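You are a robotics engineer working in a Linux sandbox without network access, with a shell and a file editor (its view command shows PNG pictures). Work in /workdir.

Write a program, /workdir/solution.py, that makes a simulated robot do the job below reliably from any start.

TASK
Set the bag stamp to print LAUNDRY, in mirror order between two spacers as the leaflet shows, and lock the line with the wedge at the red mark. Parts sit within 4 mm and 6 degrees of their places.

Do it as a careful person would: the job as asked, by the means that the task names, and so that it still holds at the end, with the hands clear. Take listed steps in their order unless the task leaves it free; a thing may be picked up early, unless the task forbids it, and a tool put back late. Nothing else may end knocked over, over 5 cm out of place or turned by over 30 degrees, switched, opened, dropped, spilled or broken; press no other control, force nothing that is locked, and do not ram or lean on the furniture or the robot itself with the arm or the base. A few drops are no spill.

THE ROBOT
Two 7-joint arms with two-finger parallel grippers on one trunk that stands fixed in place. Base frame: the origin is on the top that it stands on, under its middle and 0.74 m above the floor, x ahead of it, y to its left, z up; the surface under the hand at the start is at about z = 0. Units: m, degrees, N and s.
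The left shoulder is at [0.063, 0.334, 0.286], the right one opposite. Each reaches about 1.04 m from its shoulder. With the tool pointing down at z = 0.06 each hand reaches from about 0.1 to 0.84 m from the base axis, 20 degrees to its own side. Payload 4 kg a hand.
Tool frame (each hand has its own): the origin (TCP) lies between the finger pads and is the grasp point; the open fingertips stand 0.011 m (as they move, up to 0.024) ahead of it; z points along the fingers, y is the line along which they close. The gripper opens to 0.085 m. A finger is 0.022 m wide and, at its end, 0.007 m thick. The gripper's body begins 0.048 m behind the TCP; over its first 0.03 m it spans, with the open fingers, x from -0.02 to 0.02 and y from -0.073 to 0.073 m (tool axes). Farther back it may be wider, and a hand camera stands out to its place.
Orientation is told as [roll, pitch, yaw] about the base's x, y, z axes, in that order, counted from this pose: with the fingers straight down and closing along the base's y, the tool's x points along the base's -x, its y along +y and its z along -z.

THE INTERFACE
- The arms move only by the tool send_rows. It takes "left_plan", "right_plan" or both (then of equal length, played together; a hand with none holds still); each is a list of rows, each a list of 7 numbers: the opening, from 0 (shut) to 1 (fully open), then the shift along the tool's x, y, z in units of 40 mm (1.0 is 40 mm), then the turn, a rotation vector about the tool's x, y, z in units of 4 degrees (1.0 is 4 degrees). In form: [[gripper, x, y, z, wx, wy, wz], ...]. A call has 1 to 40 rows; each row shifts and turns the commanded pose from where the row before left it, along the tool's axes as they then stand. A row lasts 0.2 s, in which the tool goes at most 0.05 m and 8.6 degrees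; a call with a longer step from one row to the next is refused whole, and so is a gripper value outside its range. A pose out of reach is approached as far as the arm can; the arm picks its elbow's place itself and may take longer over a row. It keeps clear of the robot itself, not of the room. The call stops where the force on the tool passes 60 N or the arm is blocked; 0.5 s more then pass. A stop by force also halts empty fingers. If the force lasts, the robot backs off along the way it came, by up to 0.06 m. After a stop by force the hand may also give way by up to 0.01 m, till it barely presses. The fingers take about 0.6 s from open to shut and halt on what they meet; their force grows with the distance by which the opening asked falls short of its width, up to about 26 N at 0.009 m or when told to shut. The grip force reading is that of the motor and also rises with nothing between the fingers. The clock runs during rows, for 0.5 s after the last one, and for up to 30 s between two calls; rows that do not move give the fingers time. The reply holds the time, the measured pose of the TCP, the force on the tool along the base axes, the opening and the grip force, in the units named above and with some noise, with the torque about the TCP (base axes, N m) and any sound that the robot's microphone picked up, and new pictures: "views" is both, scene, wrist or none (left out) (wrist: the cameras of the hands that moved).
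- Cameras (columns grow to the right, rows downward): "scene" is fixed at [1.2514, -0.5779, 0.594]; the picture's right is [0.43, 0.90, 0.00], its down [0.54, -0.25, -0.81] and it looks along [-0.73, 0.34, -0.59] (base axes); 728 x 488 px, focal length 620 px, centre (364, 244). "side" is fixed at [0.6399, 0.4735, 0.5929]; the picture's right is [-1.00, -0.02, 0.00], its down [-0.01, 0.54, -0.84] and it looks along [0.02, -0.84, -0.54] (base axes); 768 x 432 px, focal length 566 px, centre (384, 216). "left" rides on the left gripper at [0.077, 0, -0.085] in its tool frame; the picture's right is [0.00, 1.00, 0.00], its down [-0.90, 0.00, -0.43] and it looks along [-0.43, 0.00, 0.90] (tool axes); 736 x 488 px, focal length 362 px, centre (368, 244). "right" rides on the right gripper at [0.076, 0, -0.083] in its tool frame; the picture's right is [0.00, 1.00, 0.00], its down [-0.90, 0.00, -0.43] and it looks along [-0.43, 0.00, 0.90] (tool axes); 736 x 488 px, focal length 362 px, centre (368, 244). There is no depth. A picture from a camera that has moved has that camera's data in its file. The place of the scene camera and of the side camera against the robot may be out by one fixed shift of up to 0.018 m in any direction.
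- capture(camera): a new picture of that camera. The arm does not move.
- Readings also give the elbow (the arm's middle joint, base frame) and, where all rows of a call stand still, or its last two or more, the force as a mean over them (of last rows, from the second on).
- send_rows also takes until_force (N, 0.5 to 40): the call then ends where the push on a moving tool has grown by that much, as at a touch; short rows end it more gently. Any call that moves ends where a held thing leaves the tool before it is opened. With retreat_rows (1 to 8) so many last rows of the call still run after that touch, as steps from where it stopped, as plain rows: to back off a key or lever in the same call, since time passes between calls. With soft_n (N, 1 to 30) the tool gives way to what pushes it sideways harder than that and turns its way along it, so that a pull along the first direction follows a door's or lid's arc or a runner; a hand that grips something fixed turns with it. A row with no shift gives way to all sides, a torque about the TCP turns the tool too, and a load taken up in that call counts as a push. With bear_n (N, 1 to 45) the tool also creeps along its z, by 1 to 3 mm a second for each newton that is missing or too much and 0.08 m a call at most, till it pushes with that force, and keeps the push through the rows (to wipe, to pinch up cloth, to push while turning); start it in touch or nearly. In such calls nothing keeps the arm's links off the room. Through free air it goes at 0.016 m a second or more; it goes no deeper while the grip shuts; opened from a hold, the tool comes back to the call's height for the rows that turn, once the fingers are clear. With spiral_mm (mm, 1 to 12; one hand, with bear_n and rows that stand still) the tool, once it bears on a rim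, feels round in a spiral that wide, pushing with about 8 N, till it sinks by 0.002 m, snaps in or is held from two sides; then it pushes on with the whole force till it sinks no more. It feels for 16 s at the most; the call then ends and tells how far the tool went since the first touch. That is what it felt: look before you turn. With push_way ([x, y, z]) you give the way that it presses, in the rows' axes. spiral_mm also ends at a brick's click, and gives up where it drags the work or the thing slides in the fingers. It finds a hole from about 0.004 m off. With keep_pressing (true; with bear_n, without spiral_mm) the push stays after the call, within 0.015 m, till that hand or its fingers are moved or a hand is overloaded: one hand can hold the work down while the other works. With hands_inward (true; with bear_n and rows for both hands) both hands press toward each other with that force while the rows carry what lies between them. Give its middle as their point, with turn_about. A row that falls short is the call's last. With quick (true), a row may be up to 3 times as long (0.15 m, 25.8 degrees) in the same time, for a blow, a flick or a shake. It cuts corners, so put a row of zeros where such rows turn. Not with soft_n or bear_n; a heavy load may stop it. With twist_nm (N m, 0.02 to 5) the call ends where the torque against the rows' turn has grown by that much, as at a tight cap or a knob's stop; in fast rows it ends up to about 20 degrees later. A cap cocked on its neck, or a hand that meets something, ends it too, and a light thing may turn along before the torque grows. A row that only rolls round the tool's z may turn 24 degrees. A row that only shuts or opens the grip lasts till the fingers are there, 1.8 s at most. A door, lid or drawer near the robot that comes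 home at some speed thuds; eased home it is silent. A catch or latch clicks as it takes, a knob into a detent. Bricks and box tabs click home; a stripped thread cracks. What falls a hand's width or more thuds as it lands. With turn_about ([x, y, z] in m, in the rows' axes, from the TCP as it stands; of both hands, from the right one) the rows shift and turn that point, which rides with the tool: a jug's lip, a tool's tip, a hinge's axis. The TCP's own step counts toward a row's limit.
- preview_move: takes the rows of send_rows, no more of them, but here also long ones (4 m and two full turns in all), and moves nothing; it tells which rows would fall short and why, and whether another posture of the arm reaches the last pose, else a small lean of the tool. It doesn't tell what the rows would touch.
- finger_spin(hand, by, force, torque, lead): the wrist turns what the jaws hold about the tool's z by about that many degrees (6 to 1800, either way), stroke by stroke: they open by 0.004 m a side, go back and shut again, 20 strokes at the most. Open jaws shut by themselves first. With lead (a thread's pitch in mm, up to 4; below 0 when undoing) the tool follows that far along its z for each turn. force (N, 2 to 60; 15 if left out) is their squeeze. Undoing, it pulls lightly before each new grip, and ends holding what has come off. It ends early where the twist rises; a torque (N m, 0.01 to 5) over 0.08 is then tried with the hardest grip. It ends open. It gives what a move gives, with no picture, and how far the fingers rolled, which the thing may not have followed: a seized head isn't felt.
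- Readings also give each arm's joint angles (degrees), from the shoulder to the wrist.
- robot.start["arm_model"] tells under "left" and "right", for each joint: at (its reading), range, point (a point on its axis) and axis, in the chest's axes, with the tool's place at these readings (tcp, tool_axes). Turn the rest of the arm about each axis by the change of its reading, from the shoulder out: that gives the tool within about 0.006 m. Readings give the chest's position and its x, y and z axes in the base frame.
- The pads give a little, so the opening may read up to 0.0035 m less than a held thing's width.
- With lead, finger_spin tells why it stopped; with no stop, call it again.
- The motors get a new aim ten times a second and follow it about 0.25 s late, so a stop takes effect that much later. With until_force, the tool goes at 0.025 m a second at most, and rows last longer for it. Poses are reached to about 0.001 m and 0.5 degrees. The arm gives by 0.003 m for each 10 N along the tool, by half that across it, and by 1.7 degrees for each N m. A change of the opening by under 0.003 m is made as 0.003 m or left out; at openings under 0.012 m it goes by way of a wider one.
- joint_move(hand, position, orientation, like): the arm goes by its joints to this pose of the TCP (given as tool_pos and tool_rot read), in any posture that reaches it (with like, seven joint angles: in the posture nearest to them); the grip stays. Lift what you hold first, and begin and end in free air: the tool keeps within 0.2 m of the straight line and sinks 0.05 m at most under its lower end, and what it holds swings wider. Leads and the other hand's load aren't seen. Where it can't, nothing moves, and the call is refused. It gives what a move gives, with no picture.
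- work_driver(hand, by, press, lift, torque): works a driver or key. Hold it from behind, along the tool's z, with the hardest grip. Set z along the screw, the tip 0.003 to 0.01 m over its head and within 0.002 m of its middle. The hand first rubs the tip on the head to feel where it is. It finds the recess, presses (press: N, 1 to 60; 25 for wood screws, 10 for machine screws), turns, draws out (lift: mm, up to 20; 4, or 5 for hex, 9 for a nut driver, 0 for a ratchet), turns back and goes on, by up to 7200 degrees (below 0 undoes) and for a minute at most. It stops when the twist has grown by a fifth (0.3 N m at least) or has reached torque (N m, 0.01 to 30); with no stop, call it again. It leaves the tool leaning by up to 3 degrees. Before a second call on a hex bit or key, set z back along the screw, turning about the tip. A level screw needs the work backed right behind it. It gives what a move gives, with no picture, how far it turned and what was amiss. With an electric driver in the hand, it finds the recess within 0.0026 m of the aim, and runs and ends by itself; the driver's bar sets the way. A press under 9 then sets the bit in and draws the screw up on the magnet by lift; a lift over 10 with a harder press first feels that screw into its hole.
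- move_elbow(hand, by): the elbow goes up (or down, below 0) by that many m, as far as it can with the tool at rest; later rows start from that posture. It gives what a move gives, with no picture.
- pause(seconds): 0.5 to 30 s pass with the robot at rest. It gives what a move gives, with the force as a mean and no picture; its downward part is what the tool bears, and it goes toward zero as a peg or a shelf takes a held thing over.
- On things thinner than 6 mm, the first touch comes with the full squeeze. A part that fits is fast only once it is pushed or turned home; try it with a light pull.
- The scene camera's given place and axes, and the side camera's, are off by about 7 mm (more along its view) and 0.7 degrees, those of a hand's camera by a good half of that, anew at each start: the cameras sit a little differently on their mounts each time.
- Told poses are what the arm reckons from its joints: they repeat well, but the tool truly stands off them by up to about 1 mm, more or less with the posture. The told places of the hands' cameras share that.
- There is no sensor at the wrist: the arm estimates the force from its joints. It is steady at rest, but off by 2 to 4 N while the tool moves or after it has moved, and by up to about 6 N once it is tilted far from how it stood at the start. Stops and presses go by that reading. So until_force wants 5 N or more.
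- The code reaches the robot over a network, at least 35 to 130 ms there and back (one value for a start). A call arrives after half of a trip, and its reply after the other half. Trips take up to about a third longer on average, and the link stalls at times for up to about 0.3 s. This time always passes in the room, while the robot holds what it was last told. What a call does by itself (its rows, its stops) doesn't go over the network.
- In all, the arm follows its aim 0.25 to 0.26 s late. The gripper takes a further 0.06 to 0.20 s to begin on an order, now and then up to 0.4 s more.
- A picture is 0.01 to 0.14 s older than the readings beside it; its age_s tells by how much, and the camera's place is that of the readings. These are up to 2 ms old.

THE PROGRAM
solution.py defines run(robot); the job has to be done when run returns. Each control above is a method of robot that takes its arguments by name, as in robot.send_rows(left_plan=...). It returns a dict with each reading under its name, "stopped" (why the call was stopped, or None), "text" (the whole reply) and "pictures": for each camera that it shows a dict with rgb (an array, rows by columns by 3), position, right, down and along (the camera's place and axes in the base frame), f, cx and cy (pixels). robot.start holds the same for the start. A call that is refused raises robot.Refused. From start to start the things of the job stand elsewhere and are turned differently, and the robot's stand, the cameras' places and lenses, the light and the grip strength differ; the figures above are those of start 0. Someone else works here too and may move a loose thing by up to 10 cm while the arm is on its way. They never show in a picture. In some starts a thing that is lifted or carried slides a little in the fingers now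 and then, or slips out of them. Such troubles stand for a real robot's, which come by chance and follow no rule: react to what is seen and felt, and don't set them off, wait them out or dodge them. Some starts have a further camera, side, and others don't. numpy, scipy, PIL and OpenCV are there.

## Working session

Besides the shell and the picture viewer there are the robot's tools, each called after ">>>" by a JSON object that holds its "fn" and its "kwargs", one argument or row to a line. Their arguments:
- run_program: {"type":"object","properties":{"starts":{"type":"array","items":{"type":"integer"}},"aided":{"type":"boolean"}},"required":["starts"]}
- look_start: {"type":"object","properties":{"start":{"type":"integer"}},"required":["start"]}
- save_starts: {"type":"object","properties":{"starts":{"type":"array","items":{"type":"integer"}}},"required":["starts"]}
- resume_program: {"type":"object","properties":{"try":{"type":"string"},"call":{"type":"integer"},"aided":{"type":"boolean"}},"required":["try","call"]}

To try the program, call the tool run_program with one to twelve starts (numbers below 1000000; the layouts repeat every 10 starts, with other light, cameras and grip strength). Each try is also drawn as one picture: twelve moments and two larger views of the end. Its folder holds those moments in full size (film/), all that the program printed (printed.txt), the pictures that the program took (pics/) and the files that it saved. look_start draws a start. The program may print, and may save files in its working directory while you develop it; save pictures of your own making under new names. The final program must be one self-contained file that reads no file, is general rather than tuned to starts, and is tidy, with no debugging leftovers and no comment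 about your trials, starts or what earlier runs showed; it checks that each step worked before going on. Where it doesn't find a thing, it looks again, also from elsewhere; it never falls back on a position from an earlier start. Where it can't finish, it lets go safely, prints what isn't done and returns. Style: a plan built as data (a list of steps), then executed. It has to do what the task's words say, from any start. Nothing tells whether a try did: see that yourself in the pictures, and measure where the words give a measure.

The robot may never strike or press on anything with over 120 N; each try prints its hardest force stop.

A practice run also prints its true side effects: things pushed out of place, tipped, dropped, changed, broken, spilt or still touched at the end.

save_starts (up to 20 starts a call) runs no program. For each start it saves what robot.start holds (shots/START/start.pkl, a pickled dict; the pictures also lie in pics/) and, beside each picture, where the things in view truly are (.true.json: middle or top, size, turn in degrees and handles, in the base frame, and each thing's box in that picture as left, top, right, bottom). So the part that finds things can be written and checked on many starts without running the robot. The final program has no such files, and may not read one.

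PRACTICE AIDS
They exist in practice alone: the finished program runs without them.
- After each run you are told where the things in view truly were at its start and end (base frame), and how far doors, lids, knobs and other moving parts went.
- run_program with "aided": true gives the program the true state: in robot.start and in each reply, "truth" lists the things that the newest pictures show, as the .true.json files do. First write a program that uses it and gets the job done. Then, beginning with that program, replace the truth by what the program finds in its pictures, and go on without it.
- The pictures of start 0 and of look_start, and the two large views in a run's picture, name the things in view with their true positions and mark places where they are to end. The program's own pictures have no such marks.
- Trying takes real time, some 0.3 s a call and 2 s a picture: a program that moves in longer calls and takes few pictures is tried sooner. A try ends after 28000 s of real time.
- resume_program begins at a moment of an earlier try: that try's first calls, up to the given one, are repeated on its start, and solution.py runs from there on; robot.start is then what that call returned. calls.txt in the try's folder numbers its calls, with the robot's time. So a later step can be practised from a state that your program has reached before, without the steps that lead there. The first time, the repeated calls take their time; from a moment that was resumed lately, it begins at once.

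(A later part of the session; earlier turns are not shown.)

```bash
cd /workdir && cmp solution.py good_v2.py && echo same && wc -l solution.py && python3 -m py_compile solution.py && echo compiled && grep -nE "open\(|truth|pickle|imwrite|\.save\(|np\.load|import os" solution.py; ls; ls -d */ | head -50
```

```text
same
1771 solution.py
compiled
__pycache__
body.py
cal.pkl
cases.py
core.py
crop.py
cs
dv.py
e1.py
ed.py
geo.pkl
geo.py
good_v1.py
good_v2.py
hooks.py
lg.sh
log002.pkl
log003.pkl
lst.py
m1.npy
mk.sh
mont.py
o1.txt
o2.txt
off.py
pics
runs
shots
solution.py
src
src_v2
src_v3
src_v4
src_v5
start0
stocks.pkl
t_a.py
t_b.py
t_c.py
t_d.py
t_e.py
t_f.py
t_g.py
t_h.py
t_i.py
t_j.py
t_k.py
t_l.py
t_m.py
t_n.py
t_o.py
t_p.py
t_q.py
t_r.py
t_s.py
t_t.py
t_u.py
t_v.py
t_w.py
tn.sh
v
xlib.py
xp1.py
xp_drop.py
xp_fault.py
xp_pull.py
__pycache__/
cs/
pics/
runs/
shots/
src/
src_v2/
src_v3/
src_v4/
src_v5/
start0/
v/
```

```bash
cd /workdir && d=$(ls -d */022* 022* 2>/dev/null); echo $d; for f in $(find . -path '*022*' -name printed.txt | sort); do echo "== $f"; tail -n 25 $f; done 2>/dev/null | head -220
```

```text
runs/022_start1076 runs/022_start1187 runs/022_start1298 runs/022_start1309 runs/022_start2415 runs/022_start3522 runs/022_start410 runs/022_start521 runs/022_start632 runs/022_start743 runs/022_start854 runs/022_start965
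== ./runs/022_start1076/printed.txt
Looking again: the hand was stopped on its way, or lost what it held.
The stamp is set to print LAUNDRY and locked.
== ./runs/022_start1187/printed.txt
The stamp is set to print LAUNDRY and locked.
== ./runs/022_start1298/printed.txt
The stamp is set to print LAUNDRY and locked.
== ./runs/022_start1309/printed.txt
The stamp is set to print LAUNDRY and locked.
== ./runs/022_start2415/printed.txt
The stamp is set to print LAUNDRY and locked.
== ./runs/022_start3522/printed.txt
The stamp is set to print LAUNDRY and locked.
== ./runs/022_start410/printed.txt
The stamp is set to print LAUNDRY and locked.
== ./runs/022_start521/printed.txt
Looking again: the hand was stopped on its way, or lost what it held.
Looking again: the spacer is nowhere to be seen.
Looking again: the spacer is nowhere to be seen.
Looking again: the spacer is nowhere to be seen.
Looking again: the spacer is nowhere to be seen.
Looking again: the spacer is nowhere to be seen.
Looking again: the spacer is nowhere to be seen.
Looking again: the spacer is nowhere to be seen.
Looking again: the spacer is nowhere to be seen.
Looking again: the spacer is nowhere to be seen.
Stopped: 10 attempts did not work. Not done: set the spacer, set the Y, set the R, set the D, set the N, set the U, set the A, set the L, set the spacer, set the wedge, lock the line.
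== ./runs/022_start632/printed.txt
The stamp is set to print LAUNDRY and locked.
== ./runs/022_start743/printed.txt
The stamp is set to print LAUNDRY and locked.
== ./runs/022_start854/printed.txt
The stamp is set to print LAUNDRY and locked.
== ./runs/022_start965/printed.txt
Looking again: the R is not where it was.
The stamp is set to print LAUNDRY and locked.
```

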